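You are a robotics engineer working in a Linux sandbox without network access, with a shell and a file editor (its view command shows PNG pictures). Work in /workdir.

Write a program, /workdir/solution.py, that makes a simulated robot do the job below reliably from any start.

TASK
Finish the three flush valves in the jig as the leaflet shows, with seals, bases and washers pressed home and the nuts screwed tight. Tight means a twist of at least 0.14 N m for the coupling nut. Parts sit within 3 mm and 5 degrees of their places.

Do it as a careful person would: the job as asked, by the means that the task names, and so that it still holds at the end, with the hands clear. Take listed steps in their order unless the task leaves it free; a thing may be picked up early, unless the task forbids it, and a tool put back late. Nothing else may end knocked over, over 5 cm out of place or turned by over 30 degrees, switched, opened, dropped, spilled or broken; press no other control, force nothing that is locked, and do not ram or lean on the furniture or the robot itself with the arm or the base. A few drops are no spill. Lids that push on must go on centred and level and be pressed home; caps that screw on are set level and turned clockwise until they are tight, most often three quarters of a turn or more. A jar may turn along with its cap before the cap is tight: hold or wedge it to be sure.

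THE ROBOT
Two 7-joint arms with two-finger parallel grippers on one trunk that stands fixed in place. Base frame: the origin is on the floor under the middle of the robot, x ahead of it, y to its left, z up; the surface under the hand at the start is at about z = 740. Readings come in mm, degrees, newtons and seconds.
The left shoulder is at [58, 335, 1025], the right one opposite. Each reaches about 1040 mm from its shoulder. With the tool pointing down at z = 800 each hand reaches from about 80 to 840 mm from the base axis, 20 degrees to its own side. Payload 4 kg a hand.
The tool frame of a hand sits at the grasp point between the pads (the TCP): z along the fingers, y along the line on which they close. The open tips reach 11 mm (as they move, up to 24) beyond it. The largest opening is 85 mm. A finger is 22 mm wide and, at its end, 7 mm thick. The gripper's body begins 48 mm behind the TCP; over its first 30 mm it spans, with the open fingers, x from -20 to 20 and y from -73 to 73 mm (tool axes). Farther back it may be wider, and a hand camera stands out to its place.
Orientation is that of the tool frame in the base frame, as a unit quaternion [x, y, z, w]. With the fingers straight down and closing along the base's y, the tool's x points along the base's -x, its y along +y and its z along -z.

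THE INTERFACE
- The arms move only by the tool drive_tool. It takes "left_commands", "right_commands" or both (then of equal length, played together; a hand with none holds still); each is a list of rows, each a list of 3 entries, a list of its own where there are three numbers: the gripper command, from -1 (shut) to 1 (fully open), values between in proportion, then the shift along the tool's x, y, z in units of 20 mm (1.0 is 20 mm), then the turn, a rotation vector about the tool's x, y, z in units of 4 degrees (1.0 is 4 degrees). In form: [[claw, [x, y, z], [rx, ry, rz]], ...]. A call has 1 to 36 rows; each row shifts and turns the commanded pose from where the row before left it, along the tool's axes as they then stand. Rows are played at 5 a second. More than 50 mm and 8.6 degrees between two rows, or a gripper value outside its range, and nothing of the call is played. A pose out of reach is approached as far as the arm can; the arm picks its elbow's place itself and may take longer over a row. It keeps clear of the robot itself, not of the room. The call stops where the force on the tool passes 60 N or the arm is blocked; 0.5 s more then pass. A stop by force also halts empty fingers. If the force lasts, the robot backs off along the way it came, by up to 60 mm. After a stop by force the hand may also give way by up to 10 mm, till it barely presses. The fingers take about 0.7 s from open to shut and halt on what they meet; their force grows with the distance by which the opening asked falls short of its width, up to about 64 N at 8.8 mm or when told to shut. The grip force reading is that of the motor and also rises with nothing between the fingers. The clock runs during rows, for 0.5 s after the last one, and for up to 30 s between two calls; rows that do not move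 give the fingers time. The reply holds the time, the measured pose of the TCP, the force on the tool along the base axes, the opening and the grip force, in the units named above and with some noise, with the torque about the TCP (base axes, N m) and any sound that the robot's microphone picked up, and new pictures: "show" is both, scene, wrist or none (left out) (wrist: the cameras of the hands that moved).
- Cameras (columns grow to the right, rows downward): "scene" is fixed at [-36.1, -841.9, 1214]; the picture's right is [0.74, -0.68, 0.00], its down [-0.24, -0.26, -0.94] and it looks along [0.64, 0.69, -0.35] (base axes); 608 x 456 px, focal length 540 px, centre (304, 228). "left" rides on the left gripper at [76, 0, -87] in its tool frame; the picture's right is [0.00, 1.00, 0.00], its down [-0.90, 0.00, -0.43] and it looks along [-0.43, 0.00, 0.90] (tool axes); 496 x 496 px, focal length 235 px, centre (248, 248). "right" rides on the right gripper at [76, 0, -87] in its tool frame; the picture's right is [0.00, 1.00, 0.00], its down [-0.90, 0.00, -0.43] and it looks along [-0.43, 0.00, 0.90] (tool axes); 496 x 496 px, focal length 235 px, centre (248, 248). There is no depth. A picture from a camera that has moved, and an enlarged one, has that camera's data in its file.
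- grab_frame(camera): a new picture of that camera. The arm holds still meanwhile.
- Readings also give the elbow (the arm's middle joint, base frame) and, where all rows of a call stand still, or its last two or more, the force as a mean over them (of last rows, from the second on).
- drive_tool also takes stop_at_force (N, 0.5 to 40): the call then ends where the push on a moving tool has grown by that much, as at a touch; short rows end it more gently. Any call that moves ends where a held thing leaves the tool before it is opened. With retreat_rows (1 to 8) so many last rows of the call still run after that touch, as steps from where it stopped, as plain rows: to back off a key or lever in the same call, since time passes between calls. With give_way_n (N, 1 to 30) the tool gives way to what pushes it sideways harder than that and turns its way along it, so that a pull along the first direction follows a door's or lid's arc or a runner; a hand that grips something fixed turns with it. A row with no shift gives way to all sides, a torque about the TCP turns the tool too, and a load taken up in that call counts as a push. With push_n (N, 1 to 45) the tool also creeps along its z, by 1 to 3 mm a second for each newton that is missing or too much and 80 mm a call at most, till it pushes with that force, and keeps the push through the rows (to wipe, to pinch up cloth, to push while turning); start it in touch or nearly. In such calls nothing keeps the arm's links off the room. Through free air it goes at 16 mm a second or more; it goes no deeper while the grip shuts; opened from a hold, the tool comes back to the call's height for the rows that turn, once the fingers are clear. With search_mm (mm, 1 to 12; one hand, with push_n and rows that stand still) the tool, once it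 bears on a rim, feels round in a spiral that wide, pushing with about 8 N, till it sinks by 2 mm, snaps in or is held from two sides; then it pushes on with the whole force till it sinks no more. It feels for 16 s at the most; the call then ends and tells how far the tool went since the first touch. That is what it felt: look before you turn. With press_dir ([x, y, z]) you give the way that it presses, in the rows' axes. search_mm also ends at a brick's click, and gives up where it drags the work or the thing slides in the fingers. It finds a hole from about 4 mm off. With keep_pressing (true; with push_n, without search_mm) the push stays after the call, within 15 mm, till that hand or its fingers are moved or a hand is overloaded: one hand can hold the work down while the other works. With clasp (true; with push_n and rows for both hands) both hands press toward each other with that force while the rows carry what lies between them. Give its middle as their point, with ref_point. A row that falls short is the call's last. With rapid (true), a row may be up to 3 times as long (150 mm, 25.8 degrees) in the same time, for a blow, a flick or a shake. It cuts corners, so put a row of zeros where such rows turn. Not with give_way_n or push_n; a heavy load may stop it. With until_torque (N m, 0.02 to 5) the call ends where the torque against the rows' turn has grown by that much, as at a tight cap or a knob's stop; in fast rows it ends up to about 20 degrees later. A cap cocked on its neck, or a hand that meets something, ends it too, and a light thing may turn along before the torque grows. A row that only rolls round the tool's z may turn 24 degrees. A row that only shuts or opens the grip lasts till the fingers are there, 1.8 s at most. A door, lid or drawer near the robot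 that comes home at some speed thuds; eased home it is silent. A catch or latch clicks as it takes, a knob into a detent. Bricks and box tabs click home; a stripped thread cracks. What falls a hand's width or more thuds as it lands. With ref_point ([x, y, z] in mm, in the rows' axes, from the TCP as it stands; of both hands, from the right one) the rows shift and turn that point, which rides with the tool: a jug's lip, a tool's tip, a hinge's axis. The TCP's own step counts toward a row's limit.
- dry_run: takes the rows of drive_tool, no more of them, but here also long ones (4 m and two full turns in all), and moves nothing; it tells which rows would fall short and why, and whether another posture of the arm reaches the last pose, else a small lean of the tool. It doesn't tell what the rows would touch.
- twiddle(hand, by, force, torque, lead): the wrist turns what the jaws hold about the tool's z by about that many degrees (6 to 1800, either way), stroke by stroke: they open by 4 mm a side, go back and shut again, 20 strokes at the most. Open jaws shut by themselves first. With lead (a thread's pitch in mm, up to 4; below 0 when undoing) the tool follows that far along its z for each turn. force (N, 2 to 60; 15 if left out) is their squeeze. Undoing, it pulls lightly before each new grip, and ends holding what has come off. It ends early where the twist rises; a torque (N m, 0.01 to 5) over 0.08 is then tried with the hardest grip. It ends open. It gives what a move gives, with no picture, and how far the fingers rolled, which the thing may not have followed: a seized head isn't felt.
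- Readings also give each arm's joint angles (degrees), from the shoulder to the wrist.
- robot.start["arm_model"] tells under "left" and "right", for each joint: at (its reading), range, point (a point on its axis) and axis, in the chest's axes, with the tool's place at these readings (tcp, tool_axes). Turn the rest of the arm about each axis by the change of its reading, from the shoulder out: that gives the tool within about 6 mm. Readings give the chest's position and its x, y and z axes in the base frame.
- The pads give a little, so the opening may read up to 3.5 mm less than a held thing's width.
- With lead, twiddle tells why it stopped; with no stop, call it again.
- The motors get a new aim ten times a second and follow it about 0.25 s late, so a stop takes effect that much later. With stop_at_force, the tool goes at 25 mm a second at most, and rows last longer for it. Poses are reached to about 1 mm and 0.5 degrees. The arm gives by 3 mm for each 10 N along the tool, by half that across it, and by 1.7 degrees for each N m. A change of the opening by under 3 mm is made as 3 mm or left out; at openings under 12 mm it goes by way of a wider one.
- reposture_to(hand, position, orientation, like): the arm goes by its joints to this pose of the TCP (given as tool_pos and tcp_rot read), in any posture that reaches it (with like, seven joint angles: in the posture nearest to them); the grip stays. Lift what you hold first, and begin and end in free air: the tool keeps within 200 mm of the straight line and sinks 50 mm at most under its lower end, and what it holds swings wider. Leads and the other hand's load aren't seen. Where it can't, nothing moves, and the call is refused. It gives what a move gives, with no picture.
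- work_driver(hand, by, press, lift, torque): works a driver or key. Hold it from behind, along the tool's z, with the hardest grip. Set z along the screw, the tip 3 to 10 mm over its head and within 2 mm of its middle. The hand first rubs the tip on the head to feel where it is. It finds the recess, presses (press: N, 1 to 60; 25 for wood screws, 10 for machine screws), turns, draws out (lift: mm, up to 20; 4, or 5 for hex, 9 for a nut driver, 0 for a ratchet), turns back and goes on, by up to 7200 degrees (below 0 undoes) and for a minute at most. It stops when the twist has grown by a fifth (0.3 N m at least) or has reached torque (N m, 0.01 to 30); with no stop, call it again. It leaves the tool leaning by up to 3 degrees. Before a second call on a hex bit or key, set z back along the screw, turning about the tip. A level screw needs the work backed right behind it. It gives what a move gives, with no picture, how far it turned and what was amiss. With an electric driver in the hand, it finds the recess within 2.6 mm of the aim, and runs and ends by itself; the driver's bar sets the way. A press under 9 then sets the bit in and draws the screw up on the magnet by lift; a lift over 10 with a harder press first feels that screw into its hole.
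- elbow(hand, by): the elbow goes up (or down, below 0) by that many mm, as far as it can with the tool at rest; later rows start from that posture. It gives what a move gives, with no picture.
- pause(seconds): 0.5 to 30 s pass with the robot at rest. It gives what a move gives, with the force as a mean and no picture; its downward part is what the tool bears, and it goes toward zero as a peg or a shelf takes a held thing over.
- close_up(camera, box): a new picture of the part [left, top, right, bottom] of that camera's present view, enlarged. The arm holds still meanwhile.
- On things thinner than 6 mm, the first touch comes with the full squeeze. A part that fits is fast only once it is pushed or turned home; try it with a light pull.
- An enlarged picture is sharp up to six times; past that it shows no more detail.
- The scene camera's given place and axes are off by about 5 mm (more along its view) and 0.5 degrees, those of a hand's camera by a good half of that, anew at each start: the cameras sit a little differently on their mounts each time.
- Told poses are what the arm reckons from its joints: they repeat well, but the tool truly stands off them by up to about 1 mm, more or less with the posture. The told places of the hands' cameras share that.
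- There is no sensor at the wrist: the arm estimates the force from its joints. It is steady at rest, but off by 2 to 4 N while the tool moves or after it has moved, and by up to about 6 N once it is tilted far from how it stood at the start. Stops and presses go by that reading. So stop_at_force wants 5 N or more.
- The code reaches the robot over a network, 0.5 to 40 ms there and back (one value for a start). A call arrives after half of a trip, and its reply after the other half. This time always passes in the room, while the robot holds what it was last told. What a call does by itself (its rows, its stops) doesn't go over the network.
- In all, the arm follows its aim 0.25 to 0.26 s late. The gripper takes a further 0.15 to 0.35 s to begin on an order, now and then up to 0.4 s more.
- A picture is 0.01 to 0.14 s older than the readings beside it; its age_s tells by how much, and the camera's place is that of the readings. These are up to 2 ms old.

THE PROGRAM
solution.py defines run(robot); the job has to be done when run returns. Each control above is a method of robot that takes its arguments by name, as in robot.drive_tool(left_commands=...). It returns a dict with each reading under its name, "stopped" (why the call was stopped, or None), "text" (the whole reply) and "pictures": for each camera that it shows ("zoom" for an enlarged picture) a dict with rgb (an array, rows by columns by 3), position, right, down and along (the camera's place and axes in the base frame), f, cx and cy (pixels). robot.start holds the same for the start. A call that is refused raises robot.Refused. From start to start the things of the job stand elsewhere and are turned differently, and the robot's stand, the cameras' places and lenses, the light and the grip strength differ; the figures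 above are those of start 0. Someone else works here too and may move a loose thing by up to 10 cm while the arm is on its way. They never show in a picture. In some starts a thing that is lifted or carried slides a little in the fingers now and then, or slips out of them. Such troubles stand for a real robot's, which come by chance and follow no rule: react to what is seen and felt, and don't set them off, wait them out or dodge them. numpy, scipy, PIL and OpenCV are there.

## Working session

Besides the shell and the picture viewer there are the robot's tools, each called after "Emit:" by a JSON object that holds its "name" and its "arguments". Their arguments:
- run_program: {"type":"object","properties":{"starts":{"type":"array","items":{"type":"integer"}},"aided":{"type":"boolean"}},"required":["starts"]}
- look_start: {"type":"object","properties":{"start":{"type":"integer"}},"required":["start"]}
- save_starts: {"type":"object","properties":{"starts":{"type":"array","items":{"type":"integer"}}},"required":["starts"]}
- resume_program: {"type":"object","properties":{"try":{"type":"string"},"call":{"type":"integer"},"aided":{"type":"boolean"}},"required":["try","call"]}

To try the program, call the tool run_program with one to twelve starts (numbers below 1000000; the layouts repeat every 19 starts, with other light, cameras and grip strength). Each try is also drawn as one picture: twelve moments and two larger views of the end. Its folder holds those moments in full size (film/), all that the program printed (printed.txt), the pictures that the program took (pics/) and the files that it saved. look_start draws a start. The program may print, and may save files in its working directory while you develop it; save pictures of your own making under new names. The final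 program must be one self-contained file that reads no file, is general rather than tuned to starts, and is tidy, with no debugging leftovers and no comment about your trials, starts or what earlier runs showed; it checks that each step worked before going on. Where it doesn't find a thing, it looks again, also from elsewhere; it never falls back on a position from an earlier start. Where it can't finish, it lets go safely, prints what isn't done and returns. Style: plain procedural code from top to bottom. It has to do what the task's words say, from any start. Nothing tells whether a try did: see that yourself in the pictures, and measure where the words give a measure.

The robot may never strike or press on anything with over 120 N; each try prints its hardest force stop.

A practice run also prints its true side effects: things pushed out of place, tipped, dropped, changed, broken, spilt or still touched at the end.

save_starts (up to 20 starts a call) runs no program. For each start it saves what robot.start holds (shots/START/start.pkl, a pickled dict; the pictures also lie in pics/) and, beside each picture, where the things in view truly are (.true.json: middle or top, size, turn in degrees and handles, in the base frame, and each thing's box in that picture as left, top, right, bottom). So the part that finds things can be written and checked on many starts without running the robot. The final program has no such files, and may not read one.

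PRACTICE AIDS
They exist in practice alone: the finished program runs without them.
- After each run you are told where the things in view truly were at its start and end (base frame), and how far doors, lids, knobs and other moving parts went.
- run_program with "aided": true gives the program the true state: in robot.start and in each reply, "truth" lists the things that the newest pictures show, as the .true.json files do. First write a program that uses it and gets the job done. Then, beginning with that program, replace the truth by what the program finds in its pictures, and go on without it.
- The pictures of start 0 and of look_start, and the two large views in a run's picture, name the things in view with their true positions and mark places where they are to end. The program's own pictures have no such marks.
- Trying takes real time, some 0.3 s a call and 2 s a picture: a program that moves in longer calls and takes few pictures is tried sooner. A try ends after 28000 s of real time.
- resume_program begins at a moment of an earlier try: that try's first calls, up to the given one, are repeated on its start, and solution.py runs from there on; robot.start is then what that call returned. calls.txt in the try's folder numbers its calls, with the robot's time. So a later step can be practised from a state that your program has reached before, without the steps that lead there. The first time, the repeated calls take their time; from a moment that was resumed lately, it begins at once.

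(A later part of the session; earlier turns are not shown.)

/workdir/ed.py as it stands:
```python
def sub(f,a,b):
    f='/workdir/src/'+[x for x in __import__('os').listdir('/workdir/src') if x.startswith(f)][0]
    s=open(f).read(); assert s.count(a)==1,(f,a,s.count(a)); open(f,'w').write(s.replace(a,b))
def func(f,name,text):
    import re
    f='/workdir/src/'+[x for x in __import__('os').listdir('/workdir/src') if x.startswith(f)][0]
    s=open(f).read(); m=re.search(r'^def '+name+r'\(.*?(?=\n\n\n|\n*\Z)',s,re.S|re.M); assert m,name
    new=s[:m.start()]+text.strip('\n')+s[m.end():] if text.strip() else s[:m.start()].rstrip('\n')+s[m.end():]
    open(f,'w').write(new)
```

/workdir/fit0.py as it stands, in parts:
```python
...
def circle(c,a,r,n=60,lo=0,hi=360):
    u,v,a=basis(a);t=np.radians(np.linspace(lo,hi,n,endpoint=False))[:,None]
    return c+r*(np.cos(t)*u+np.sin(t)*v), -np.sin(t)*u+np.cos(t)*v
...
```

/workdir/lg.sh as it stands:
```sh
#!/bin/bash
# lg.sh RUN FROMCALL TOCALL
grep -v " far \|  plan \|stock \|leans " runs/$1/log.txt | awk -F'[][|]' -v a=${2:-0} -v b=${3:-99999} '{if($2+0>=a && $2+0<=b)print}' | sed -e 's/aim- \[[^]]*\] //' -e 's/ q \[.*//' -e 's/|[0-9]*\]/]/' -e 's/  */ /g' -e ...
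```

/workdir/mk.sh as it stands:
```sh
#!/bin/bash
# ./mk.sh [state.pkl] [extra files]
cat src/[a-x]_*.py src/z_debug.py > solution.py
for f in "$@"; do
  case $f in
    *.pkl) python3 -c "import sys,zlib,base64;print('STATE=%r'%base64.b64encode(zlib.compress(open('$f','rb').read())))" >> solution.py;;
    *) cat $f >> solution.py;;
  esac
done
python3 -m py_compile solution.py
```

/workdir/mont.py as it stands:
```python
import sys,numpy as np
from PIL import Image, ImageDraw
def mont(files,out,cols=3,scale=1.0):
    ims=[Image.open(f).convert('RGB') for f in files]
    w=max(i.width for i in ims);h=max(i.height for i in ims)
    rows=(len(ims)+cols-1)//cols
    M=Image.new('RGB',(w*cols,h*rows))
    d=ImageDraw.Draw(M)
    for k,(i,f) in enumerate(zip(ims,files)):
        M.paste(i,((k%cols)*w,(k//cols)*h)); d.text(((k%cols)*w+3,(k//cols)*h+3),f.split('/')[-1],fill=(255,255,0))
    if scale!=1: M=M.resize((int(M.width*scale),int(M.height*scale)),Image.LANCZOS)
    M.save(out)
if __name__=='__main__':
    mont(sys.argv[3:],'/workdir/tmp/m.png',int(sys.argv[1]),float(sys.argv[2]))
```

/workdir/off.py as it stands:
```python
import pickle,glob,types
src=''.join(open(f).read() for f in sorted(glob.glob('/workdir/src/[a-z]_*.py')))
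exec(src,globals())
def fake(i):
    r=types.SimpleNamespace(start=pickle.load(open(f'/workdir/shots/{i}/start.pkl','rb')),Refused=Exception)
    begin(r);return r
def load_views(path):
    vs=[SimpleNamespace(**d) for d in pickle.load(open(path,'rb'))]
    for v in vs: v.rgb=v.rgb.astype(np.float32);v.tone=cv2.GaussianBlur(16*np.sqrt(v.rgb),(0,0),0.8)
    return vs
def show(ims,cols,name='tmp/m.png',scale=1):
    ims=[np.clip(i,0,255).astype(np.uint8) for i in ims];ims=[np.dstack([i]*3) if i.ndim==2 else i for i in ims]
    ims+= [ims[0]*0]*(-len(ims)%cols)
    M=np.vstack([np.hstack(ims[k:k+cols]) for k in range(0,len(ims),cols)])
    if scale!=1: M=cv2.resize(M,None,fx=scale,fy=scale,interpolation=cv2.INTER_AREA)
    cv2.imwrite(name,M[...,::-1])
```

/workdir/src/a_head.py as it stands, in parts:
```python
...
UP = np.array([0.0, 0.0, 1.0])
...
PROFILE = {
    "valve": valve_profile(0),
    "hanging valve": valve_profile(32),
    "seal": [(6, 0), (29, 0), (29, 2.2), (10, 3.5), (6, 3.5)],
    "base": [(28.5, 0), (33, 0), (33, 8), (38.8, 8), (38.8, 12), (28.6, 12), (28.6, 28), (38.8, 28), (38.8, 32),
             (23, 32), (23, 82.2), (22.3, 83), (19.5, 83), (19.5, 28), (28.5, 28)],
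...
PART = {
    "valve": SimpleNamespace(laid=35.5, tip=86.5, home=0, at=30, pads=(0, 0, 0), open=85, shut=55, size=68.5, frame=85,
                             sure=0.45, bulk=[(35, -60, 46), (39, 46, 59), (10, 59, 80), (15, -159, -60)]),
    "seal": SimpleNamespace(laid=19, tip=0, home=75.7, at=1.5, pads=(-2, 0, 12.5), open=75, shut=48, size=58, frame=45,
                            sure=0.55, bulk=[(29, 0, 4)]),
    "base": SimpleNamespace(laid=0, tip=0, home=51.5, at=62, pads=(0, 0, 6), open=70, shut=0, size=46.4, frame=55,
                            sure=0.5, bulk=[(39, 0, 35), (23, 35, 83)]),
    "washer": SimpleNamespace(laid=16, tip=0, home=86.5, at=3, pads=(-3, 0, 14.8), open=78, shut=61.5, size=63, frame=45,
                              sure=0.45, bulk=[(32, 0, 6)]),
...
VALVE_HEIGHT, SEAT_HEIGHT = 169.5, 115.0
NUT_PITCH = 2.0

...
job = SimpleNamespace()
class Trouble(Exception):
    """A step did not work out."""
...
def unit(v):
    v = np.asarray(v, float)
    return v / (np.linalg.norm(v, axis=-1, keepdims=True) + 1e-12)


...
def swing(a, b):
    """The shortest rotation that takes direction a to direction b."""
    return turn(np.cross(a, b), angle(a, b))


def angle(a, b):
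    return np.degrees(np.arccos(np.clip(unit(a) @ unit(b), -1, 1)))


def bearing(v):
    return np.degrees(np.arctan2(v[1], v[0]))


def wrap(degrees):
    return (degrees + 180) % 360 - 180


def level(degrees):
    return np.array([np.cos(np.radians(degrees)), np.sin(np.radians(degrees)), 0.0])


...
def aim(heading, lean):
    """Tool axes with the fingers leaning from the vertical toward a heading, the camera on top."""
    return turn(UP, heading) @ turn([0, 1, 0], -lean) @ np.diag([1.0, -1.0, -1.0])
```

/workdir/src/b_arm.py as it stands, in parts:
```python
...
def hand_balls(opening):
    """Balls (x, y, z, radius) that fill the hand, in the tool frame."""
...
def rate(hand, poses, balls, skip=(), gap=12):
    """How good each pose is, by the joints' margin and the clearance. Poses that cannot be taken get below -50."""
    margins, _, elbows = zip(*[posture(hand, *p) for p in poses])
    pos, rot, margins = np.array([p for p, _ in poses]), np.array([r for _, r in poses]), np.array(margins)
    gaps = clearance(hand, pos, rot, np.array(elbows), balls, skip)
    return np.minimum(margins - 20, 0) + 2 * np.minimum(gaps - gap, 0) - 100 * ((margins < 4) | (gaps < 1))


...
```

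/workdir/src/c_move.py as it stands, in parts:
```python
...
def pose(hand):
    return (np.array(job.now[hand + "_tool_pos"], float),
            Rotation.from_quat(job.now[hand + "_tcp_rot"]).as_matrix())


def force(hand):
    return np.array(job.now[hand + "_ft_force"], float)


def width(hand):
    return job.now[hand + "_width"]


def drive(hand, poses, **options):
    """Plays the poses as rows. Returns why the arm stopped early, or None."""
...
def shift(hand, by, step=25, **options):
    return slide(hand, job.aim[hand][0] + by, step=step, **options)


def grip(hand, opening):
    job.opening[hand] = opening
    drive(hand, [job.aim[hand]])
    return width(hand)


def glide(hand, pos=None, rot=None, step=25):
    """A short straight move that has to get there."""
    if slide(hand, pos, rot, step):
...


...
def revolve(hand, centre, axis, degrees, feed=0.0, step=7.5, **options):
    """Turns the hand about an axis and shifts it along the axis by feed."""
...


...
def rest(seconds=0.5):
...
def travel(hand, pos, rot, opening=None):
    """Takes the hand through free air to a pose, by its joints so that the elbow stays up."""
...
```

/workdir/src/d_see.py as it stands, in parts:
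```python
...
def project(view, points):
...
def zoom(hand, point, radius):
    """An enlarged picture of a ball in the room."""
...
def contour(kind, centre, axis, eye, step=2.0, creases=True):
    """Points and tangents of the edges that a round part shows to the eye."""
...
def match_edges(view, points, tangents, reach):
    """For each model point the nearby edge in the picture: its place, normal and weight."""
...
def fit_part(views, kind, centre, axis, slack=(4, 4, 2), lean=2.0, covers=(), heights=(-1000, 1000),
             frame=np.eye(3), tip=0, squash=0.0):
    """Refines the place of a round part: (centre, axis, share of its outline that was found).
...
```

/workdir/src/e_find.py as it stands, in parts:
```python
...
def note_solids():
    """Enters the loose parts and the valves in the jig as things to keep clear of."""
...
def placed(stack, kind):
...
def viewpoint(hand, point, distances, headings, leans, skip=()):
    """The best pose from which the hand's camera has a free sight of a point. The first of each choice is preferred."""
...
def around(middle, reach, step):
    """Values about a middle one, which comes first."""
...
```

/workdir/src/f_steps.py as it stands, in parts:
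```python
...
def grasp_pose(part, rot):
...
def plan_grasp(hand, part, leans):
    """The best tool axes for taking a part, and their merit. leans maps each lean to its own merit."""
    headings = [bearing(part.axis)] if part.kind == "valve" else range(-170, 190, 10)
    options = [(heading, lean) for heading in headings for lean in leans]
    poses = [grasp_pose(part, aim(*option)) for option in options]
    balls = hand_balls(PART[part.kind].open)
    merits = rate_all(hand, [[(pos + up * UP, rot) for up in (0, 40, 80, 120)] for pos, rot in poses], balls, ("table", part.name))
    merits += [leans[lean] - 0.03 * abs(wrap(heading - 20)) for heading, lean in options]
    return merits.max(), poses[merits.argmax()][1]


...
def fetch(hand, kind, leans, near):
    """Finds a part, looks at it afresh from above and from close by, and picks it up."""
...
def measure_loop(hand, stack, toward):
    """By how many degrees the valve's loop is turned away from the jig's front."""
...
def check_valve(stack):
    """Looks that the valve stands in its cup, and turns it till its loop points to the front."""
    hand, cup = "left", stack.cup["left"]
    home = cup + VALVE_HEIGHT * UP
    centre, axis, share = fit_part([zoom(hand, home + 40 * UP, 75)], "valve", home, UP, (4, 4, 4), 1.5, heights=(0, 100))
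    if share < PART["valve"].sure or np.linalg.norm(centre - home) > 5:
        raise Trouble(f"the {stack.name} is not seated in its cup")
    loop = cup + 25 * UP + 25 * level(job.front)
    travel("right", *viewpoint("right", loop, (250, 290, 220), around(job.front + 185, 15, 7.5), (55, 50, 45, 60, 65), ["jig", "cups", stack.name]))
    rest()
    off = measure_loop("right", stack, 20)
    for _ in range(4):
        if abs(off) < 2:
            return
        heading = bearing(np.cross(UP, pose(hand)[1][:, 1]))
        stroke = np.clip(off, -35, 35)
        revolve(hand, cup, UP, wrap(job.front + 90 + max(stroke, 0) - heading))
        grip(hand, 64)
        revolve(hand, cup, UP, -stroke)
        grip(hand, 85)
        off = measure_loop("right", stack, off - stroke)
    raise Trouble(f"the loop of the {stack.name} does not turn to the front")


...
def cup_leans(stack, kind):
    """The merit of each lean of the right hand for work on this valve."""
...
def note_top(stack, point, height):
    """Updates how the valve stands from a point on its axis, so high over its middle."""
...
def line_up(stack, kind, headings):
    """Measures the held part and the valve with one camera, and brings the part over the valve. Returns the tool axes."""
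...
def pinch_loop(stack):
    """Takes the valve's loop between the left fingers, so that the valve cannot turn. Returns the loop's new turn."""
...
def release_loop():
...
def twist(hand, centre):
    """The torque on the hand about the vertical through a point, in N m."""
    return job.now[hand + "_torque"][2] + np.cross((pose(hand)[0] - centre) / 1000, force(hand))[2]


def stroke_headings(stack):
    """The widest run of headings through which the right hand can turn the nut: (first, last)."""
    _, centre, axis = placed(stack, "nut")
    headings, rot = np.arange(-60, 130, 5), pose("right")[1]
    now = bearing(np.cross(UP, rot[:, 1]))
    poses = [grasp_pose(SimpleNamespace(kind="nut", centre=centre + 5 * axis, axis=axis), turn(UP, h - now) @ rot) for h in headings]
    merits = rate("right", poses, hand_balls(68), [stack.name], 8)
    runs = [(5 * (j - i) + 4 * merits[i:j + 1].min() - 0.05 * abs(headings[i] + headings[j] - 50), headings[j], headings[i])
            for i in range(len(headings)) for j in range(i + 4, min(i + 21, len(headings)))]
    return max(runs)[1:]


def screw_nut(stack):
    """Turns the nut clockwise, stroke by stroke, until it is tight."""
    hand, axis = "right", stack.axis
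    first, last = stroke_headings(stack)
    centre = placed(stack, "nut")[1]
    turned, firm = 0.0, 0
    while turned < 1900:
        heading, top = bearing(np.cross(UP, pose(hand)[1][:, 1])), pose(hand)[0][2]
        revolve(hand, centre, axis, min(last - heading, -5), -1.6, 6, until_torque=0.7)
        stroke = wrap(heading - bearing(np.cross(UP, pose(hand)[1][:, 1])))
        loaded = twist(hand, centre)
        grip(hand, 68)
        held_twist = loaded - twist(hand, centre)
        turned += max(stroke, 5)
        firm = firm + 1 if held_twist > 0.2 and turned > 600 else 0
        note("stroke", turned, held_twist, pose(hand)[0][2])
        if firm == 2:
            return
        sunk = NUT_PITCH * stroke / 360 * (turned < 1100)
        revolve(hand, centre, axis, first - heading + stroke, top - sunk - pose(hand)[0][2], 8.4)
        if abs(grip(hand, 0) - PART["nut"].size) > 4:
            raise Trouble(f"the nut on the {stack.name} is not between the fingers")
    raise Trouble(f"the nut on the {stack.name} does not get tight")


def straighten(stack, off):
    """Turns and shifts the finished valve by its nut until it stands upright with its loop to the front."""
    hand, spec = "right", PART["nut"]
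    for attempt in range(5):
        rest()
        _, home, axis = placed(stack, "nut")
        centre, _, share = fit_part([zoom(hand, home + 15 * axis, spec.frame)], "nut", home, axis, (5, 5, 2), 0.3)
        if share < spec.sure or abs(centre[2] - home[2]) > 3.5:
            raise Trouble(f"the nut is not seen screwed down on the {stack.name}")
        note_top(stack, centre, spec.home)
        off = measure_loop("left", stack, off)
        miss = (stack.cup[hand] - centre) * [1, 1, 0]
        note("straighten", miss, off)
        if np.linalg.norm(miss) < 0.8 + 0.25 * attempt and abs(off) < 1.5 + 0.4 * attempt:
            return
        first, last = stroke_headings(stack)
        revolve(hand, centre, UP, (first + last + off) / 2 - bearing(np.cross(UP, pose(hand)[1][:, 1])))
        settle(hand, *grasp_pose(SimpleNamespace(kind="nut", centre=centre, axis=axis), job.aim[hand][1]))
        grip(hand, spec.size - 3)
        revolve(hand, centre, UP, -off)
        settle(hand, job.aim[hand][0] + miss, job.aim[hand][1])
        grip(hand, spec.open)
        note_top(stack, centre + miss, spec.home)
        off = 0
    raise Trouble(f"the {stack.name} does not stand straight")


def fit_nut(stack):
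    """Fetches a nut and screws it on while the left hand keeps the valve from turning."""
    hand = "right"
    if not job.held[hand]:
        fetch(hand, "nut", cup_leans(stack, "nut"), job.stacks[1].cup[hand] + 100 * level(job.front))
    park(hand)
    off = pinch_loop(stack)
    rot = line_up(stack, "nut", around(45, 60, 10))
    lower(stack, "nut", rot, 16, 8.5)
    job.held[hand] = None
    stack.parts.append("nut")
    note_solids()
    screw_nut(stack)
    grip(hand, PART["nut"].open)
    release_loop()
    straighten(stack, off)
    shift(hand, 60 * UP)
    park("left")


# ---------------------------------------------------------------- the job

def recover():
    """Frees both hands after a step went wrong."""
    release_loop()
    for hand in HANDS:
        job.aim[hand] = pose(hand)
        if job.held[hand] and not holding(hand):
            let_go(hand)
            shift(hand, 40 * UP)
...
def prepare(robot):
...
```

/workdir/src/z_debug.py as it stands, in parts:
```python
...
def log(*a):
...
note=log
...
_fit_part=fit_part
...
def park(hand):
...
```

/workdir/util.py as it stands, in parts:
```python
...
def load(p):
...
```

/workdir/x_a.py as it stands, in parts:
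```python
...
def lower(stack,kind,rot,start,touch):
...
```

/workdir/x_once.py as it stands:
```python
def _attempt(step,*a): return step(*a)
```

```bash
cd /workdir && python3 - <<'E'
from ed import *
sub('a','home=0, at=30,','home=0, at=27,')
sub('a','open=78, shut=61.5, size=63','open=78, shut=57, size=60.5')
sub('f','''    headings = [bearing(part.axis)] if part.kind == "valve" else range(-170, 190, 10)
''','''    headings = [bearing(part.axis)] if part.kind == "valve" else range(-170, 190, 10)
    if part.kind == "washer":
        headings = [wrap(bearing(job.bars[:, 0]) + side + off) for side in (0, 180) for off in (0, -8, 8, -16, 16)]
''')
sub('f','''    return job.now[hand + "_torque"][2] + np.cross((pose(hand)[0] - centre) / 1000, force(hand))[2]
''','''    return job.now[hand + "_torque"][2] + np.cross((pose(hand)[0] - centre) / 1000, force(hand))[2]


def nut_pose(stack, heading, lean, height=0.0):
    """The pose in which the right hand grips the valve's nut, when that is so high over its home."""
    _, centre, axis = placed(stack, "nut")
    return grasp_pose(SimpleNamespace(kind="nut", centre=centre + height * axis, axis=axis), swing(UP, axis) @ aim(heading, lean))


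def stroke(stack, heading, lean, height, **options):
    """Turns the right hand about the nut to a heading, and ends at the given height."""
    start, begin = attitude("right")[0], job.aim["right"]
    count = max(1, int(np.ceil(abs(heading - start) / options.pop("step", 8))))
    first = nut_pose(stack, start, lean, height)
    poses = [(nut_pose(stack, start + t * (heading - start), lean, height), 1 - t) for t in np.arange(1, count + 1) / count]
    return drive("right", [(pos + left * (begin[0] - first[0]), rot) for (pos, rot), left in poses], **options)
''')
func('f','stroke_headings','''
def stroke_headings(stack, lean):
    """The widest run of headings through which the right hand can turn the nut: (first, last)."""
    headings = np.arange(-60, 130, 5)
    merits = rate("right", [nut_pose(stack, heading, lean, 5) for heading in headings], hand_balls(68), [stack.name], 8)
    runs = [(5 * (j - i) + 4 * merits[i:j + 1].min() - 0.05 * abs(headings[i] + headings[j] - 50), headings[j], headings[i])
            for i in range(len(headings)) for j in range(i + 4, min(i + 21, len(headings)))]
    return max(runs)[1:]
''')
func('f','screw_nut','''
def screw_nut(stack, lean, height):
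    """Turns the gripped nut clockwise, stroke by stroke, until it is tight twice running."""
    hand, centre = "right", placed(stack, "nut")[1]
    first, last = stroke_headings(stack, lean)
    turned, firm = 0.0, 0
    while turned < 1700:
        start = attitude(hand)[0]
        end = start - 25 if firm else min(last, start - 5)
        if stroke(stack, end, lean, max(height - NUT_PITCH * (start - end) / 360, 0) - 1, step=6, until_torque=0.7):
            revolve(hand, centre, stack.axis, -4, step=2)
        swept, loaded = max(start - attitude(hand)[0], 5), twist(hand, centre)
        grip(hand, 68)
        turned, height = turned + swept, max(height - NUT_PITCH * swept / 360, 0)
        firm = firm + 1 if loaded - twist(hand, centre) > 0.19 and height < 2.5 else 0
        note("stroke", turned, loaded - twist(hand, centre), height, pose(hand)[0], width("left"))
        if firm == 2:
            return
        stroke(stack, min(first, last + 40) if firm else first, lean, height)
        if abs(grip(hand, 0) - PART["nut"].size) > 4:
            raise Trouble(f"the nut on the {stack.name} is not between the fingers")
    raise Trouble(f"the nut on the {stack.name} does not get tight")
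''')
func('f','straighten','''
def look_at_nut(stack, height, slack):
    """Measures the nut on the valve with the right camera. Returns how high it sits over its home."""
    spec = PART["nut"]
    _, home, axis = placed(stack, "nut")
    rest()
    view = zoom("right", home + (height + 15) * axis, spec.frame)
    centre, _, share = fit_part([view], "nut", home + height * axis, axis, (5, 5, slack), 0.3)
    if share < spec.sure:
        raise Trouble(f"the nut is not seen on the {stack.name}")
    height = (centre - home) @ axis
    note_top(stack, centre, spec.home + height)
    return height


def straighten(stack, lean, off):
    """Turns and shifts the finished valve by its nut until it stands upright with its loop to the front."""
    hand, spec = "right", PART["nut"]
    for tries in range(5):
        if abs(look_at_nut(stack, 0, 2)) > 3.5:
            raise Trouble(f"the nut is not seen screwed down on the {stack.name}")
        off = measure_loop("left", stack, off)
        centre = placed(stack, "nut")[1]
        miss = (stack.cup[hand] - centre) * [1, 1, 0]
        note("straighten", miss, off)
        if np.linalg.norm(miss) < 1.2 + 0.25 * tries and abs(off) < 1.5 + 0.4 * tries:
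            return
        heading = (sum(stroke_headings(stack, lean)) + off) / 2
        stroke(stack, heading, lean, 0)
        grip(hand, spec.size - 3)
        note_top(stack, centre + miss, spec.home)
        stroke(stack, heading - off, lean, 0, step=4)
        grip(hand, spec.open)
        off = 0
    raise Trouble(f"the {stack.name} does not stand straight")
''')
func('f','fit_nut','''
def fit_nut(stack):
    """Fetches a nut and screws it on while the left hand keeps the valve from turning."""
    hand, spec = "right", PART["nut"]
    if "nut" not in stack.parts and not job.held[hand]:
        fetch(hand, "nut", cup_leans(stack, "nut"), job.stacks[1].cup[hand] + 100 * level(job.front))
    park(hand)
    off = pinch_loop(stack)
    if "nut" not in stack.parts:
        lower(stack, "nut", line_up(stack, "nut", around(45, 60, 10)), 16, 8.5)
        lean, height = attitude(hand)[1], NUT_TRAVEL
        job.held[hand] = None
        stack.parts.append("nut")
        note_solids()
    else:
        leans = cup_leans(stack, "nut")
        lean = max(leans, key=leans.get)
        heading = sum(stroke_headings(stack, lean)) / 2
        travel(hand, *nut_pose(stack, heading, lean, 50), spec.open)
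        height = np.clip(look_at_nut(stack, 3, 4), 0, NUT_TRAVEL)
        glide(hand, *nut_pose(stack, heading, lean, height), 8)
        grip(hand, 0)
    screw_nut(stack, lean, height)
    grip(hand, spec.open)
    release_loop()
    straighten(stack, lean, off)
    shift(hand, 60 * UP)
    park("left")
''')
sub('a','NUT_PITCH = 2.0','NUT_PITCH, NUT_TRAVEL = 2.0, 6.0')
sub('c','''def force(hand):''','''def attitude(hand):
    """The hand's heading and lean."""
    rot = pose(hand)[1]
    return bearing(np.cross(UP, rot[:, 1])), np.degrees(np.arctan2(rot[2, 0], -rot[2, 2]))


def force(hand):''')
sub('f','''        heading = bearing(np.cross(UP, pose(hand)[1][:, 1]))
        stroke = np.clip(off, -35, 35)
        revolve(hand, cup, UP, wrap(job.front + 90 + max(stroke, 0) - heading))
        grip(hand, 64)
        revolve(hand, cup, UP, -stroke)
        grip(hand, 85)
        off = measure_loop("right", stack, off - stroke)''','''        sweep = np.clip(off, -35, 35)
        revolve(hand, cup, UP, wrap(job.front + 90 + max(sweep, 0) - attitude(hand)[0]))
        grip(hand, 64)
        revolve(hand, cup, UP, -sweep)
        grip(hand, 85)
        off = measure_loop("right", stack, off - sweep)''')
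E
./mk.sh runs/031_start1/state_462.pkl x_once.py
```

```text
(no output)
```

Emit:
{"name": "resume_program", "arguments": {"try": "031_start1", "call": 462, "aided": true}}

```text
start 1: the program ran to its end; ended at 902 s after 70 calls; force stops 0; side effects: vj nut1 is still touched; vj base2 is still touched; vj valve3 stem is still touched; picture: runs/032_start1/film.png
truly, at the start (base frame, mm): unsealed flush valve middle [449.0, 485.0, 776.0], turned -91.0 degrees; unsealed flush valve middle [461.0, 374.0, 776.0], turned -88.0 degrees; unsealed flush valve middle [473.0, 263.0, 776.0], turned -85.0 degrees; orange seal middle [279.0, -176.0, 761.0], turned -83.0 degrees; valve base middle [634.0, 9.0, 782.0], turned -26.0 degrees; rubber washer middle [369.0, -166.0, 759.0], turned -83.0 degrees; coupling nut middle [289.0, -40.0, 750.0], turned 162.0 degrees; orange seal middle [292.0, -284.0, 761.0], turned -83.0 degrees; valve base middle [682.0, -338.0, 782.0], turned 102.0 degrees; rubber washer middle [381.0, -273.0, 759.0], turned -83.0 degrees; coupling nut middle [579.0, -310.0, 750.0], turned -123.0 degrees; orange seal middle [304.0, -391.0, 761.0], turned -83.0 degrees; valve base middle [694.0, -191.0, 782.0], turned 158.0 degrees; rubber washer middle [394.0, -381.0, 759.0], turned -83.0 degrees; coupling nut middle [498.0, -433.0, 750.0], turned -76.0 degrees; unsealed valve stem middle [461.0, 262.0, 775.0], slid to -0.0 (shut 0.0, open -32.0)
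truly, at the end (base frame, mm): unsealed flush valve middle [500.0, 135.0, 909.0], turned -178.0 degrees; unsealed flush valve middle [500.0, 30.0, 909.0], turned -178.0 degrees; unsealed flush valve middle [502.0, -74.0, 910.0], turned 176.0 degrees; valve base middle [502.0, 135.0, 1003.0], turned -101.0 degrees; rubber washer middle [502.0, 135.0, 999.0], turned -9.0 degrees; coupling nut middle [528.0, -71.0, 1036.0], turned -42.0 degrees; valve base middle [506.0, -69.0, 1004.0], turned 73.0 degrees; rubber washer middle [501.0, 30.0, 999.0], turned -160.0 degrees; coupling nut middle [579.0, -310.0, 750.0], turned -123.0 degrees; orange seal middle [505.0, -70.0, 987.0], turned 158.0 degrees; valve base middle [501.0, 30.0, 1003.0], turned 164.0 degrees; rubber washer middle [506.0, -69.0, 1000.0], turned -174.0 degrees; coupling nut middle [498.0, -433.0, 750.0], turned -76.0 degrees; unsealed valve stem middle [501.0, -75.0, 897.0], slid to -0.8 (shut 0.0, open -32.0); unsealed valve stem middle [500.0, 30.0, 897.0], slid to -0.2 (shut 0.0, open -32.0); seal board middle [336.0, -279.0, 752.0], turned -83.0 degrees
truly, parts that move: unsealed valve stem slides from 0 (shut) to -32 (open) mm: -0 at the start, -0.9 to 0.2 on the way, -0.2 at the end
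CRASH Trouble('the nut on the right valve is not between the fingers') screw_nut
steps done 12 real 274 s
```

```bash
cd /workdir && ./lg.sh 032_start1 480 | grep -v '^ \|^Trace' | cut -c1-170 | head -50; python3 mont.py 2 0.8 runs/032_start1/o00[2-9]*.jpg runs/032_start1/film/11*; ls runs/032_start1/film
```

```text
[480] travel r [429.5 -439.9 1100.2] hd -0 ln 18 F [-1.4, 2.2, 1.0] w 57.60 ff 48.80
[481] grip 45 l [430. 440.2 1100.3] hd -0 ln 18 F [1.3, -2.4, -0.1] w 45.10 ff 0.10
[486] travel l [389.7 -75. 802.8] hd 0 ln 57 F [1.9, -2.4, 1.2] w 45.10 ff 0.00
[489] grip 0 l [451.9 -76.2 778.6] hd -0 ln 57 F [-0.9, -1.2, 0.2] w 4.80 ff 45.70
[491] travel r [458.3 -120.3 1093.3] hd 45 ln 24 F [-1.3, 0.4, 1.2] w 57.60 ff 48.10
[493] fit nut [460.4 -118.5 1070.1] moved [0.3 -1.1 1.3] axis [1.1 -0.3] share 0.48 o2 TRUTH err [-0.4 0.5 0.1] tilt 3 yaw -124.0
[493] fit nut [457.5 -122.2 1066.1] moved [-2.6 -4.8 -2.7] axis [15.3 16.9] share 0.48 o3 TRUTH err [-0.8 -0.2 -4.8] tilt 3 yaw -124.0
[493] hold [-3.1 0.8 15.5] lean 47.5 roll -1.7
[494] fit base [499.4 -76.1 961.3] moved [-1.5 -0.3 0.9] axis [-0.1 0.1] share 0.74 o4 TRUTH err [-0.7 -1. -0.2] tilt 0 yaw 96.0
[499] lower -1.1 r [492.7 -81.9 1058.1] hd 45 ln 47 F [-0.3, -0.9, 2.0] w 57.60 ff 48.90
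[499] strokes (np.int64(95), np.int64(-5))
[501] stroke 49.79 0.04 5.72 [491. -75.8 1060.] 4.80
[504] >> drive_tool stopped in row 6 (right hand): the torque grew by the amount asked F [-0.5, -1.7, 3.1] 
[506] stroke 83.58 -0.03 5.54 [494. -80.5 1061.3] 4.80
[510] stroke 183.69 -0.12 4.98 [492.1 -73.3 1060.4] 4.80
[513] >> drive_tool stopped in row 4 (right hand): the torque grew by the amount asked F [0.0, -0.7, 2.4] 
[515] stroke 205.40 0.14 4.86 [496.6 -84.9 1059.5] 4.80
[518] >> drive_tool stopped in row 10 (right hand): the torque grew by the amount asked F [0.6, -0.4, 1.9] 
[520] stroke 256.94 0.15 4.57 [493.8 -80. 1060.1] 4.80
[523] >> drive_tool stopped in row 3 (right hand): the torque grew by the amount asked F [-0.7, -0.9, 3.0] 
[525] stroke 265.61 0.18 4.52 [499.7 -83.6 1061.] 4.80
[528] >> drive_tool stopped in row 3 (right hand): the torque grew by the amount asked F [0.9, -2.0, 1.8] 
[529] >> drive_tool stopped in row 2 (right hand): the held thing left the tool F [-9.3, -1.6, 8.1] 
[530] stroke 278.15 0.08 4.45 [490.6 -82.5 1070.7] 5.10
[532] TROUBLE the nut on the right valve is not between the fingers
00_706s.png
01_706s.png
02_743s.png
03_743s.png
04_785s.png
05_785s.png
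06_827s.png
07_827s.png
08_871s.png
09_871s.png
10_902s.png
11_902s.png
```

View /workdir/tmp/m.png

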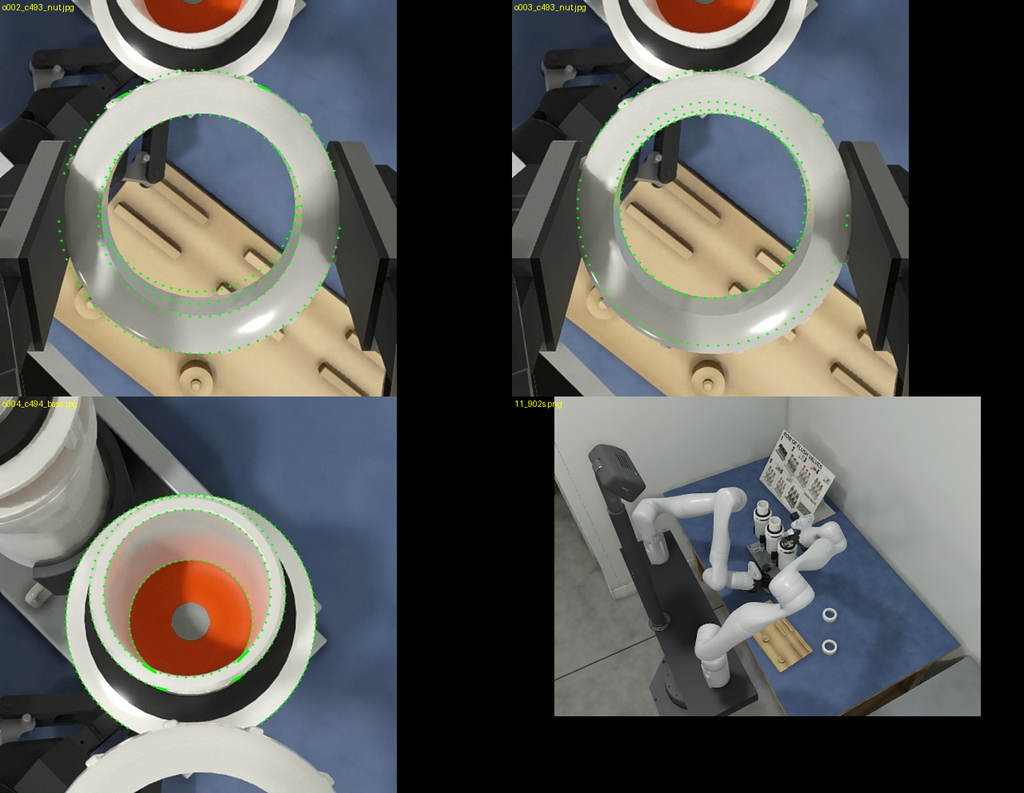

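```bash
cd /workdir && cat > x_a.py <<'E'
def _run(robot):
    prepare(robot);h='right';vs={}
    for kind,xy,hd in (('nut',(579,-310),-20),('base',(694,-191),-25),('washer',(394,-380),-83),('seal',(304,-392),-83)):
        part=min((p for p in job.loose if p.kind==kind),key=lambda p:np.linalg.norm(p.centre[:2]-xy))
        mid=part.centre+PART[kind].at*.7*UP;vs[kind]=[part.centre]
        for ln,d in ((20,150),(45,150),(65,170),(80,200)):
            try: travel(h,*viewpoint(h,mid,(d,d+30,d+60),around(hd,150,15),(ln,ln-4,ln-8),[part.name]))
            except Trouble as x: log(x);continue
            rest();v=zoom(h,mid,PART[kind].frame);vs[kind].append(v)
    _pk.dump({k:[v[0]]+[dict({a:b for a,b in vars(x).items() if a!='tone'},rgb=x.rgb.astype(np.uint8)) for x in v[1:]] for k,v in vs.items()},open('prof.pkl','wb'))
E
./mk.sh runs/027_start1/state_28.pkl x_a.py; python3 -c "
import json
seen=set()
for t in json.load(open('shots/1/pics/000_scene.true.json'))['things']:
    if t['name'] not in seen: seen.add(t['name']);print({k:v for k,v in t.items() if k in('name','size','centre')})"
```

```text
{'name': 'unsealed flush valve', 'centre': [449.0, 485.0, 776.0], 'size': [78.0, 78.0, 118.0]}
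{'name': 'orange seal', 'centre': [279.0, -176.0, 761.0], 'size': [58.0, 58.0, 4.0]}
{'name': 'valve base', 'centre': [634.0, 9.0, 782.0], 'size': [78.0, 78.0, 83.0]}
{'name': 'rubber washer', 'centre': [369.0, -166.0, 759.0], 'size': [64.0, 64.0, 6.0]}
{'name': 'coupling nut', 'centre': [289.0, -40.0, 750.0], 'size': [58.0, 58.0, 20.0]}
{'name': 'unsealed valve stem', 'centre': [461.0, 262.0, 775.0]}
```

Emit:
{"name": "resume_program", "arguments": {"try": "027_start1", "call": 28}}

```text
start 1: the program ran to its end; ended at 246 s after 75 calls; force stops 0; side effects: none; picture: runs/033_start1/film.png
truly, at the start (base frame, mm): unsealed flush valve middle [449.0, 485.0, 776.0], turned -91.0 degrees; unsealed flush valve middle [461.0, 374.0, 776.0], turned -88.0 degrees; unsealed flush valve middle [473.0, 263.0, 776.0], turned -85.0 degrees; orange seal middle [279.0, -176.0, 761.0], turned -83.0 degrees; valve base middle [634.0, 9.0, 782.0], turned -26.0 degrees; rubber washer middle [369.0, -166.0, 759.0], turned -83.0 degrees; coupling nut middle [289.0, -40.0, 750.0], turned 162.0 degrees; orange seal middle [292.0, -284.0, 761.0], turned -83.0 degrees; valve base middle [682.0, -338.0, 782.0], turned 102.0 degrees; rubber washer middle [381.0, -273.0, 759.0], turned -83.0 degrees; coupling nut middle [579.0, -310.0, 750.0], turned -123.0 degrees; orange seal middle [304.0, -391.0, 761.0], turned -83.0 degrees; valve base middle [694.0, -191.0, 782.0], turned 158.0 degrees; rubber washer middle [394.0, -381.0, 759.0], turned -83.0 degrees; coupling nut middle [498.0, -433.0, 750.0], turned -76.0 degrees; unsealed valve stem middle [461.0, 262.0, 775.0], slid to -0.0 (shut 0.0, open -32.0)
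truly, at the end (base frame, mm): unsealed flush valve middle [449.0, 485.0, 776.0], turned -91.0 degrees; unsealed flush valve middle [461.0, 374.0, 776.0], turned -88.0 degrees; unsealed flush valve middle [473.0, 263.0, 776.0], turned -85.0 degrees; orange seal middle [279.0, -176.0, 761.0], turned -83.0 degrees; valve base middle [634.0, 9.0, 782.0], turned -26.0 degrees; rubber washer middle [369.0, -166.0, 759.0], turned -83.0 degrees; coupling nut middle [289.0, -40.0, 750.0], turned 162.0 degrees; orange seal middle [292.0, -284.0, 761.0], turned -83.0 degrees; valve base middle [682.0, -338.0, 782.0], turned 102.0 degrees; rubber washer middle [381.0, -273.0, 759.0], turned -83.0 degrees; coupling nut middle [579.0, -310.0, 750.0], turned -123.0 degrees; orange seal middle [304.0, -391.0, 761.0], turned -83.0 degrees; valve base middle [694.0, -191.0, 782.0], turned 158.0 degrees; rubber washer middle [394.0, -381.0, 759.0], turned -83.0 degrees; coupling nut middle [498.0, -433.0, 750.0], turned -76.0 degrees; seal board middle [336.0, -278.0, 752.0], turned -83.0 degrees
truly, parts that move: unsealed valve stem slides from 0 (shut) to -32 (open) mm: -0 at the start, -0 to -0 on the way, -0 at the end
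steps done 0 real 158 s
```

```bash
cd /workdir && cat > p1.py <<'E'
exec(open('off.py').read());fake(1)
D=pickle.load(open('runs/033_start1/prof.pkl','rb'))
V={}
for k,v in D.items():
    V[k]=[SimpleNamespace(**d) for d in v[1:]]
    for x in V[k]: x.rgb=x.rgb.astype(np.float32);x.tone=cv2.GaussianBlur(16*np.sqrt(x.rgb),(0,0),0.8)
def over(v,kind,c,a,step=4):
    im=v.rgb.astype(np.uint8).copy()
    for u,w in project(v,contour(kind,c,a,v.eye,step)[0]): cv2.circle(im,(int((u-.5)*16),int((w-.5)*16)),14,(255,0,0) if kind!='seal' else (0,255,0),-1,cv2.LINE_AA,4)
    return im
E
cat > t.py <<'E'
exec(open('p1.py').read())
ims=[]
for kind in ('nut',):
  for v in V[kind]:
    c,a,s=_fit_part([v],kind,D[kind][0],UP,(4,4,.1),.05);print(kind,c,s,angle(v.eye-c,UP))
    ims.append(over(v,kind,c,a))
show(ims,2)
E
python3 t.py
```

```text
nut [ 579.2 -311.1  739.9] 0.581081081081081 2.6388252007334407
nut [ 579.3 -311.3  740. ] 0.6910569105691057 18.794351587689455
nut [ 579.7 -310.1  740.1] 0.7272727272727273 46.28421333538793
nut [ 579.8 -309.9  740.1] 0.7389380530973452 53.322807003578745
```

View /workdir/tmp/m.png

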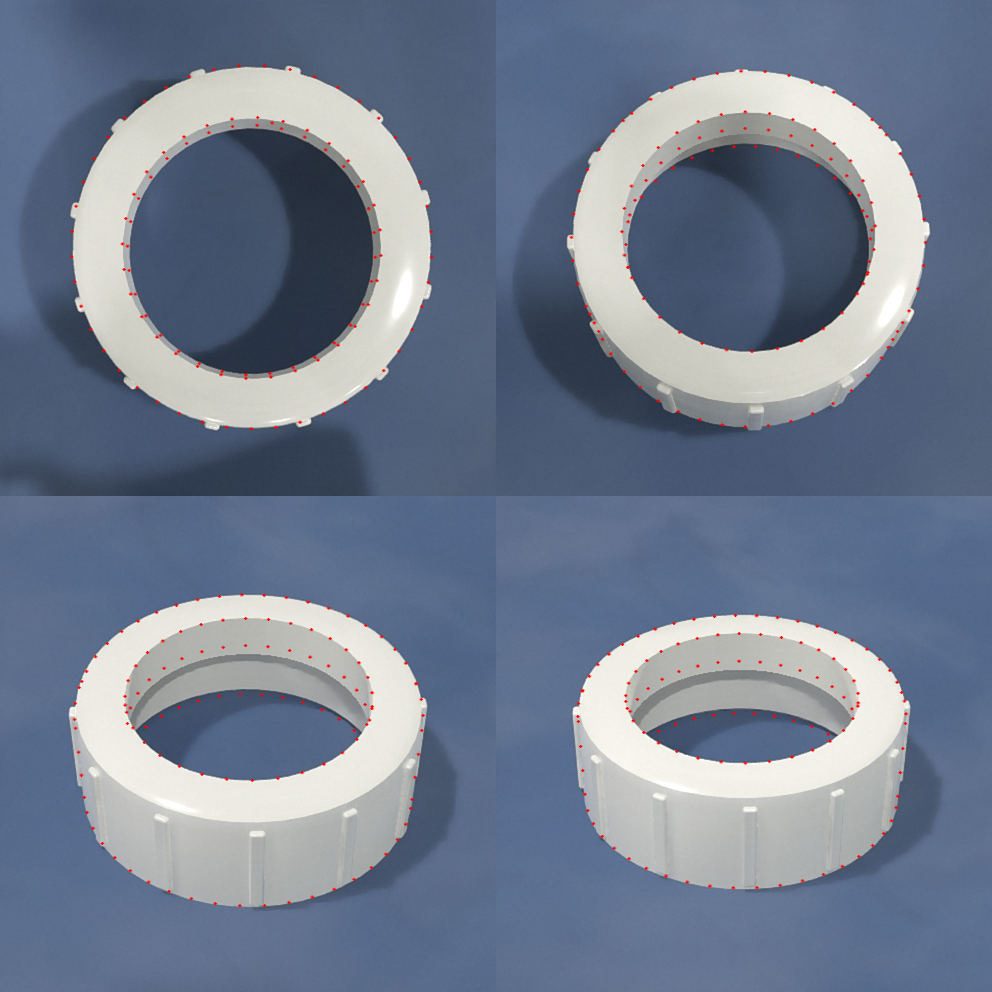

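```bash
cd /workdir && cat >> p1.py <<'E'
def refine(kind,views,c0,fixed=(),rounds=4):
    cs=[np.array(c0,float) for v in views]
    for it in range(rounds):
        P=np.array(PROFILE[kind],float);data=[]
        for i,v in enumerate(views):
            cs[i],_,s=_fit_part([v],kind,cs[i],UP,(3,3,.1),.02)
            p,t=contour(kind,cs[i],UP,v.eye,1.0);q=p-cs[i];rh=np.c_[np.hypot(q[:,0],q[:,1]),q[:,2]]
            d=np.linalg.norm(rh[:,None]-P,axis=2);k=d.argmin(1);ok=d.min(1)<1e-3
            p,t,k=p[ok],t[ok],k[ok];at,ac,w=match_edges(v,p,t,4 if it<2 else 2.5)
            data.append((v,unit(q[ok]*[1,1,0]),k,at,ac,w))
        def res(x):
            Q=P+x[:P.size].reshape(-1,2);r=[]
            for i,(v,o,k,at,ac,w) in enumerate(data):
                pts=cs[i]+np.r_[x[P.size+2*i:P.size+2*i+2],0]+o*Q[k,:1]+UP*Q[k,1:]
                r.append(((project(v,pts)-at)*ac).sum(1)*w)
            pri=np.ones(P.shape)*1.5
            for f in fixed: pri[f]=300
            return np.r_[np.concatenate(r),x[:P.size]*pri.ravel()]
        x=least_squares(res,np.zeros(P.size+2*len(views)),loss='soft_l1',f_scale=.5).x
        PROFILE[kind]=[tuple(np.round(r,2)) for r in P+x[:P.size].reshape(-1,2)]
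    print(kind,[(float(round(a,1)),float(round(b,1))) for a,b in PROFILE[kind]],'counts',[int(sum((d[2]==j)@d[5] for d in data)) for j in range(len(P))])
    return cs
E
cat > t.py <<'E'
exec(open('p1.py').read())
PROFILE['nut']=[(25, 0), (28.9, 0), (28.9, 17.6), (28.2, 19.2), (26.6, 19.9), (20.3, 19.9), (20.3, 12), (25, 12)]
refine('nut',V['nut'],D['nut'][0],[(0,1),(1,1)])
ims=[]
for kind in ('base','washer','seal'):
  for v in V[kind][1:]:
    c,a,s=_fit_part([v],kind,D[kind][0],UP,(4,4,.1),.05);print(kind,c,s,angle(v.eye-c,UP))
    ims.append(over(v,kind,c,a))
show(ims,3,scale=.85)
E
python3 t.py
```

```text
nut [(25.3, 0.0), (28.9, -0.0), (28.7, 17.4), (28.3, 19.3), (26.6, 19.9), (20.3, 20.1), (20.3, 12.4), (25.0, 12.0)] counts [110, 223, 124, 330, 0, 511, 320, 0]
base [ 694.8 -192.2  739.9] 0.7248322147651006 21.620121187954812
base [ 694.9 -191.7  740. ] 0.7022727272727273 32.88331273329094
base [ 694.7 -192.2  740. ] 0.5386064030131826 50.30482740251701
washer [ 393.2 -381.4  755.9] 0.7116104868913857 27.330937761254773
washer [ 393.2 -381.2  756. ] 0.6455223880597015 43.21817529187922
washer [ 394.  -381.2  756. ] 0.704119850187266 54.36842910640727
seal [ 303.8 -391.6  758.9] 0.8709677419354839 23.343016660812662
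seal [ 304.1 -392.2  759. ] 0.7345679012345679 43.51014213911299
seal [ 305.3 -392.7  759. ] 0.7160493827160493 54.8158684446508
```

View /workdir/tmp/m.png

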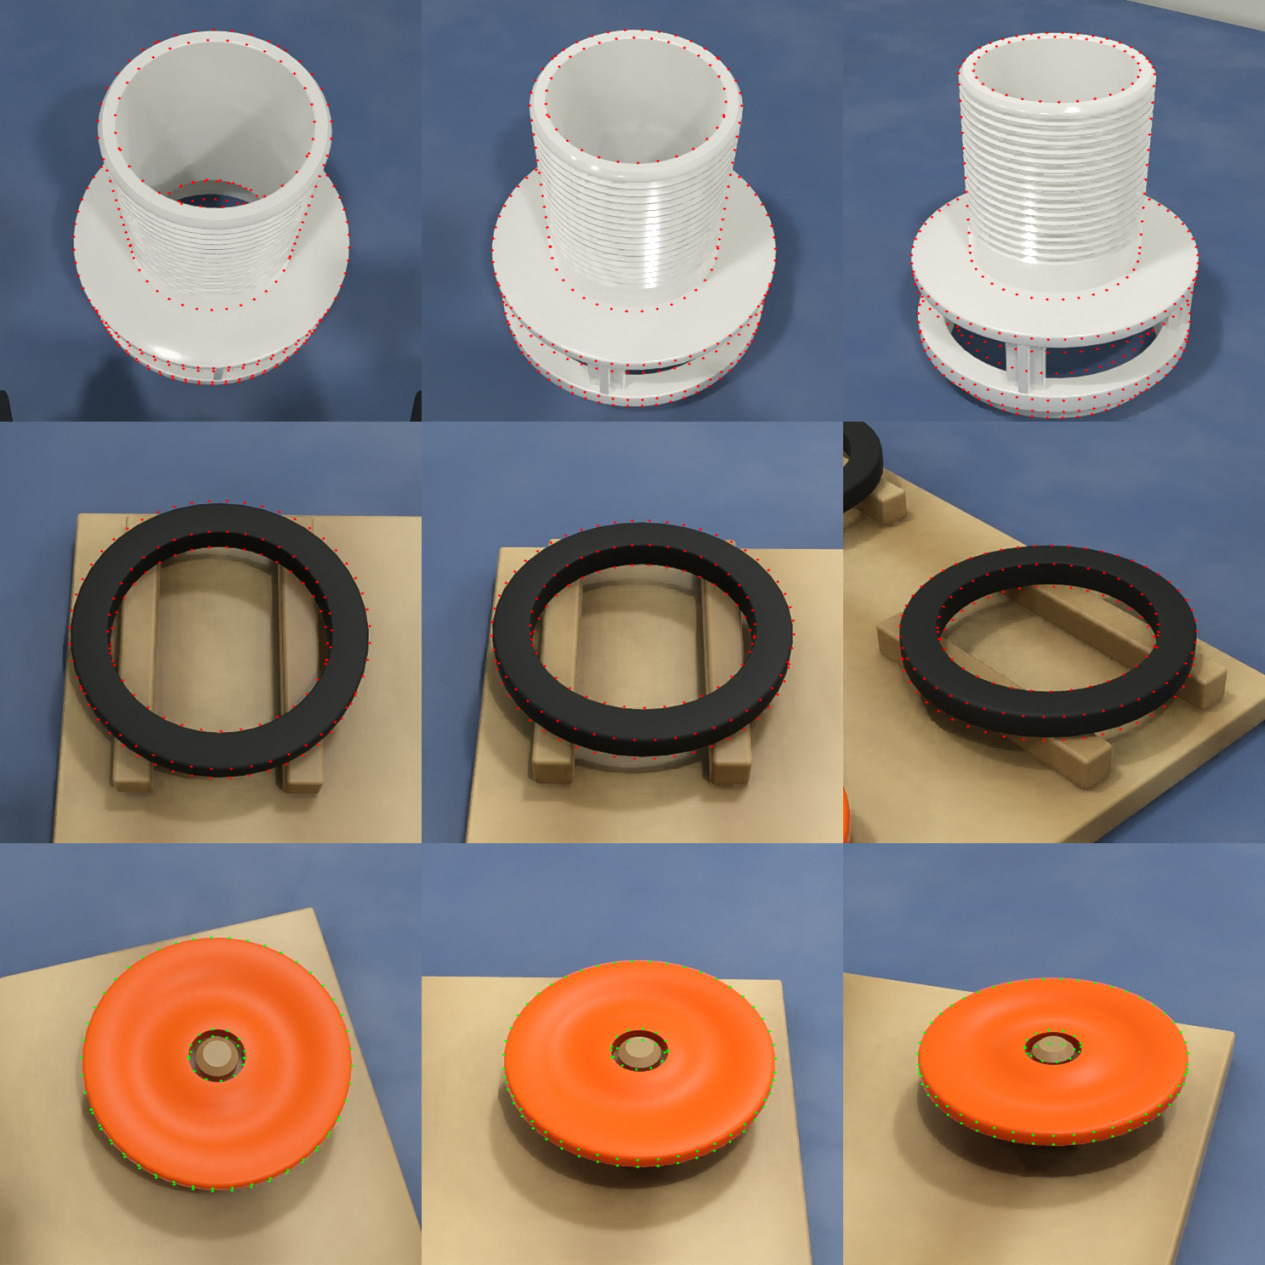

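```bash
cd /workdir && cat > t.py <<'E'
exec(open('p1.py').read())
PROFILE['nut']=[(25.3, 0), (28.9, 0), (28.9, 17.4), (28.3, 19.2), (26.6, 20), (20.3, 20), (20.3, 12.3), (25.3, 12.3)]
PROFILE['washer']=[(24.5, 0), (31, 0), (31.9,1),(31.9,5),(31, 6), (24.5, 6),(23.8,5),(23.8,1)]
refine('washer',V['washer'],[*D['washer'][0][:2],756],[(0,1),(1,1),(4,1),(5,1)])
PROFILE['seal']=[(6, 0), (28.5, 0),(29,1),(29, 2.4),(28.3,3.3), (6, 3.5)]
refine('seal',V['seal'],[*D['seal'][0][:2],759],[(0,1),(1,1)])
refine('base',V['base'],[*D['base'][0][:2],740],[(0,1),(1,1)])
ims=[]
for kind in ('nut','washer','seal','base'):
  for v in V[kind]:
    c,a,s=_fit_part([v],kind,D[kind][0],UP,(4,4,3),3);print(kind,c,np.degrees(a[:2]),'%.2f %.0f'%(s,angle(v.eye-c,UP)))
E
python3 t.py
```

```text
washer [(23.8, 0.0), (31.3, -0.0), (31.7, 0.6), (31.7, 5.3), (31.2, 6.0), (24.2, 6.0), (23.8, 5.6), (23.7, 0.2)] counts [0, 84, 164, 374, 170, 18, 175, 383]
seal [(6.3, -0.0), (28.4, 0.0), (28.6, 0.3), (28.7, 3.0), (28.1, 3.6), (6.0, 3.7)] counts [45, 69, 150, 389, 111, 152]
base [(28.1, 0.0), (33.8, 0.0), (33.0, 8.0), (38.8, 7.3), (39.0, 12.6), (28.7, 12.3), (28.6, 28.0), (38.9, 29.0), (38.9, 32.0), (23.3, 33.9), (23.2, 81.2), (22.1, 82.7), (19.6, 82.3), (19.3, 28.0), (28.5, 28.0)] counts [7, 63, 0, 268, 330, 35, 0, 243, 776, 42, 178, 145, 414, 149, 0]
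nut [ 579.1 -311.   739.4] [ 0.3 -0.4] 0.96 3
nut [ 579.3 -311.3  739.9] [-0.1 -0. ] 0.86 19
nut [ 579.3 -310.6  740.5] [ 0.2 -0. ] 0.93 46
nut [ 579.3 -310.6  740.5] [ 0.1 -0.1] 0.93 53
washer [ 393.4 -381.2  755.9] [-0.3  0.2] 0.98 3
washer [ 393.2 -381.3  755.8] [-0.1  0. ] 0.99 27
washer [ 393.3 -381.3  755.9] [-0.1 -0.1] 0.98 43
washer [ 393.6 -381.7  756.9] [0.1 0.1] 0.99 54
seal [ 304.2 -391.5  759. ] [-0.2  0.1] 1.00 3
seal [ 303.8 -391.5  758.8] [0.1 0.1] 0.97 23
seal [ 304.  -391.4  759.1] [-0.  -0.1] 0.98 43
seal [ 304.7 -391.2  759.3] [-0.1 -0.1] 0.95 55
base [ 694.5 -191.7  739.7] [-0.  -0.2] 0.97 1
base [ 695.  -192.   739.7] [-0.  -0.1] 0.81 22
base [ 695.  -191.5  740.2] [ 0.  -0.1] 0.89 33
base [ 695.  -192.   740.2] [ 0.1 -0.1] 0.86 50
```

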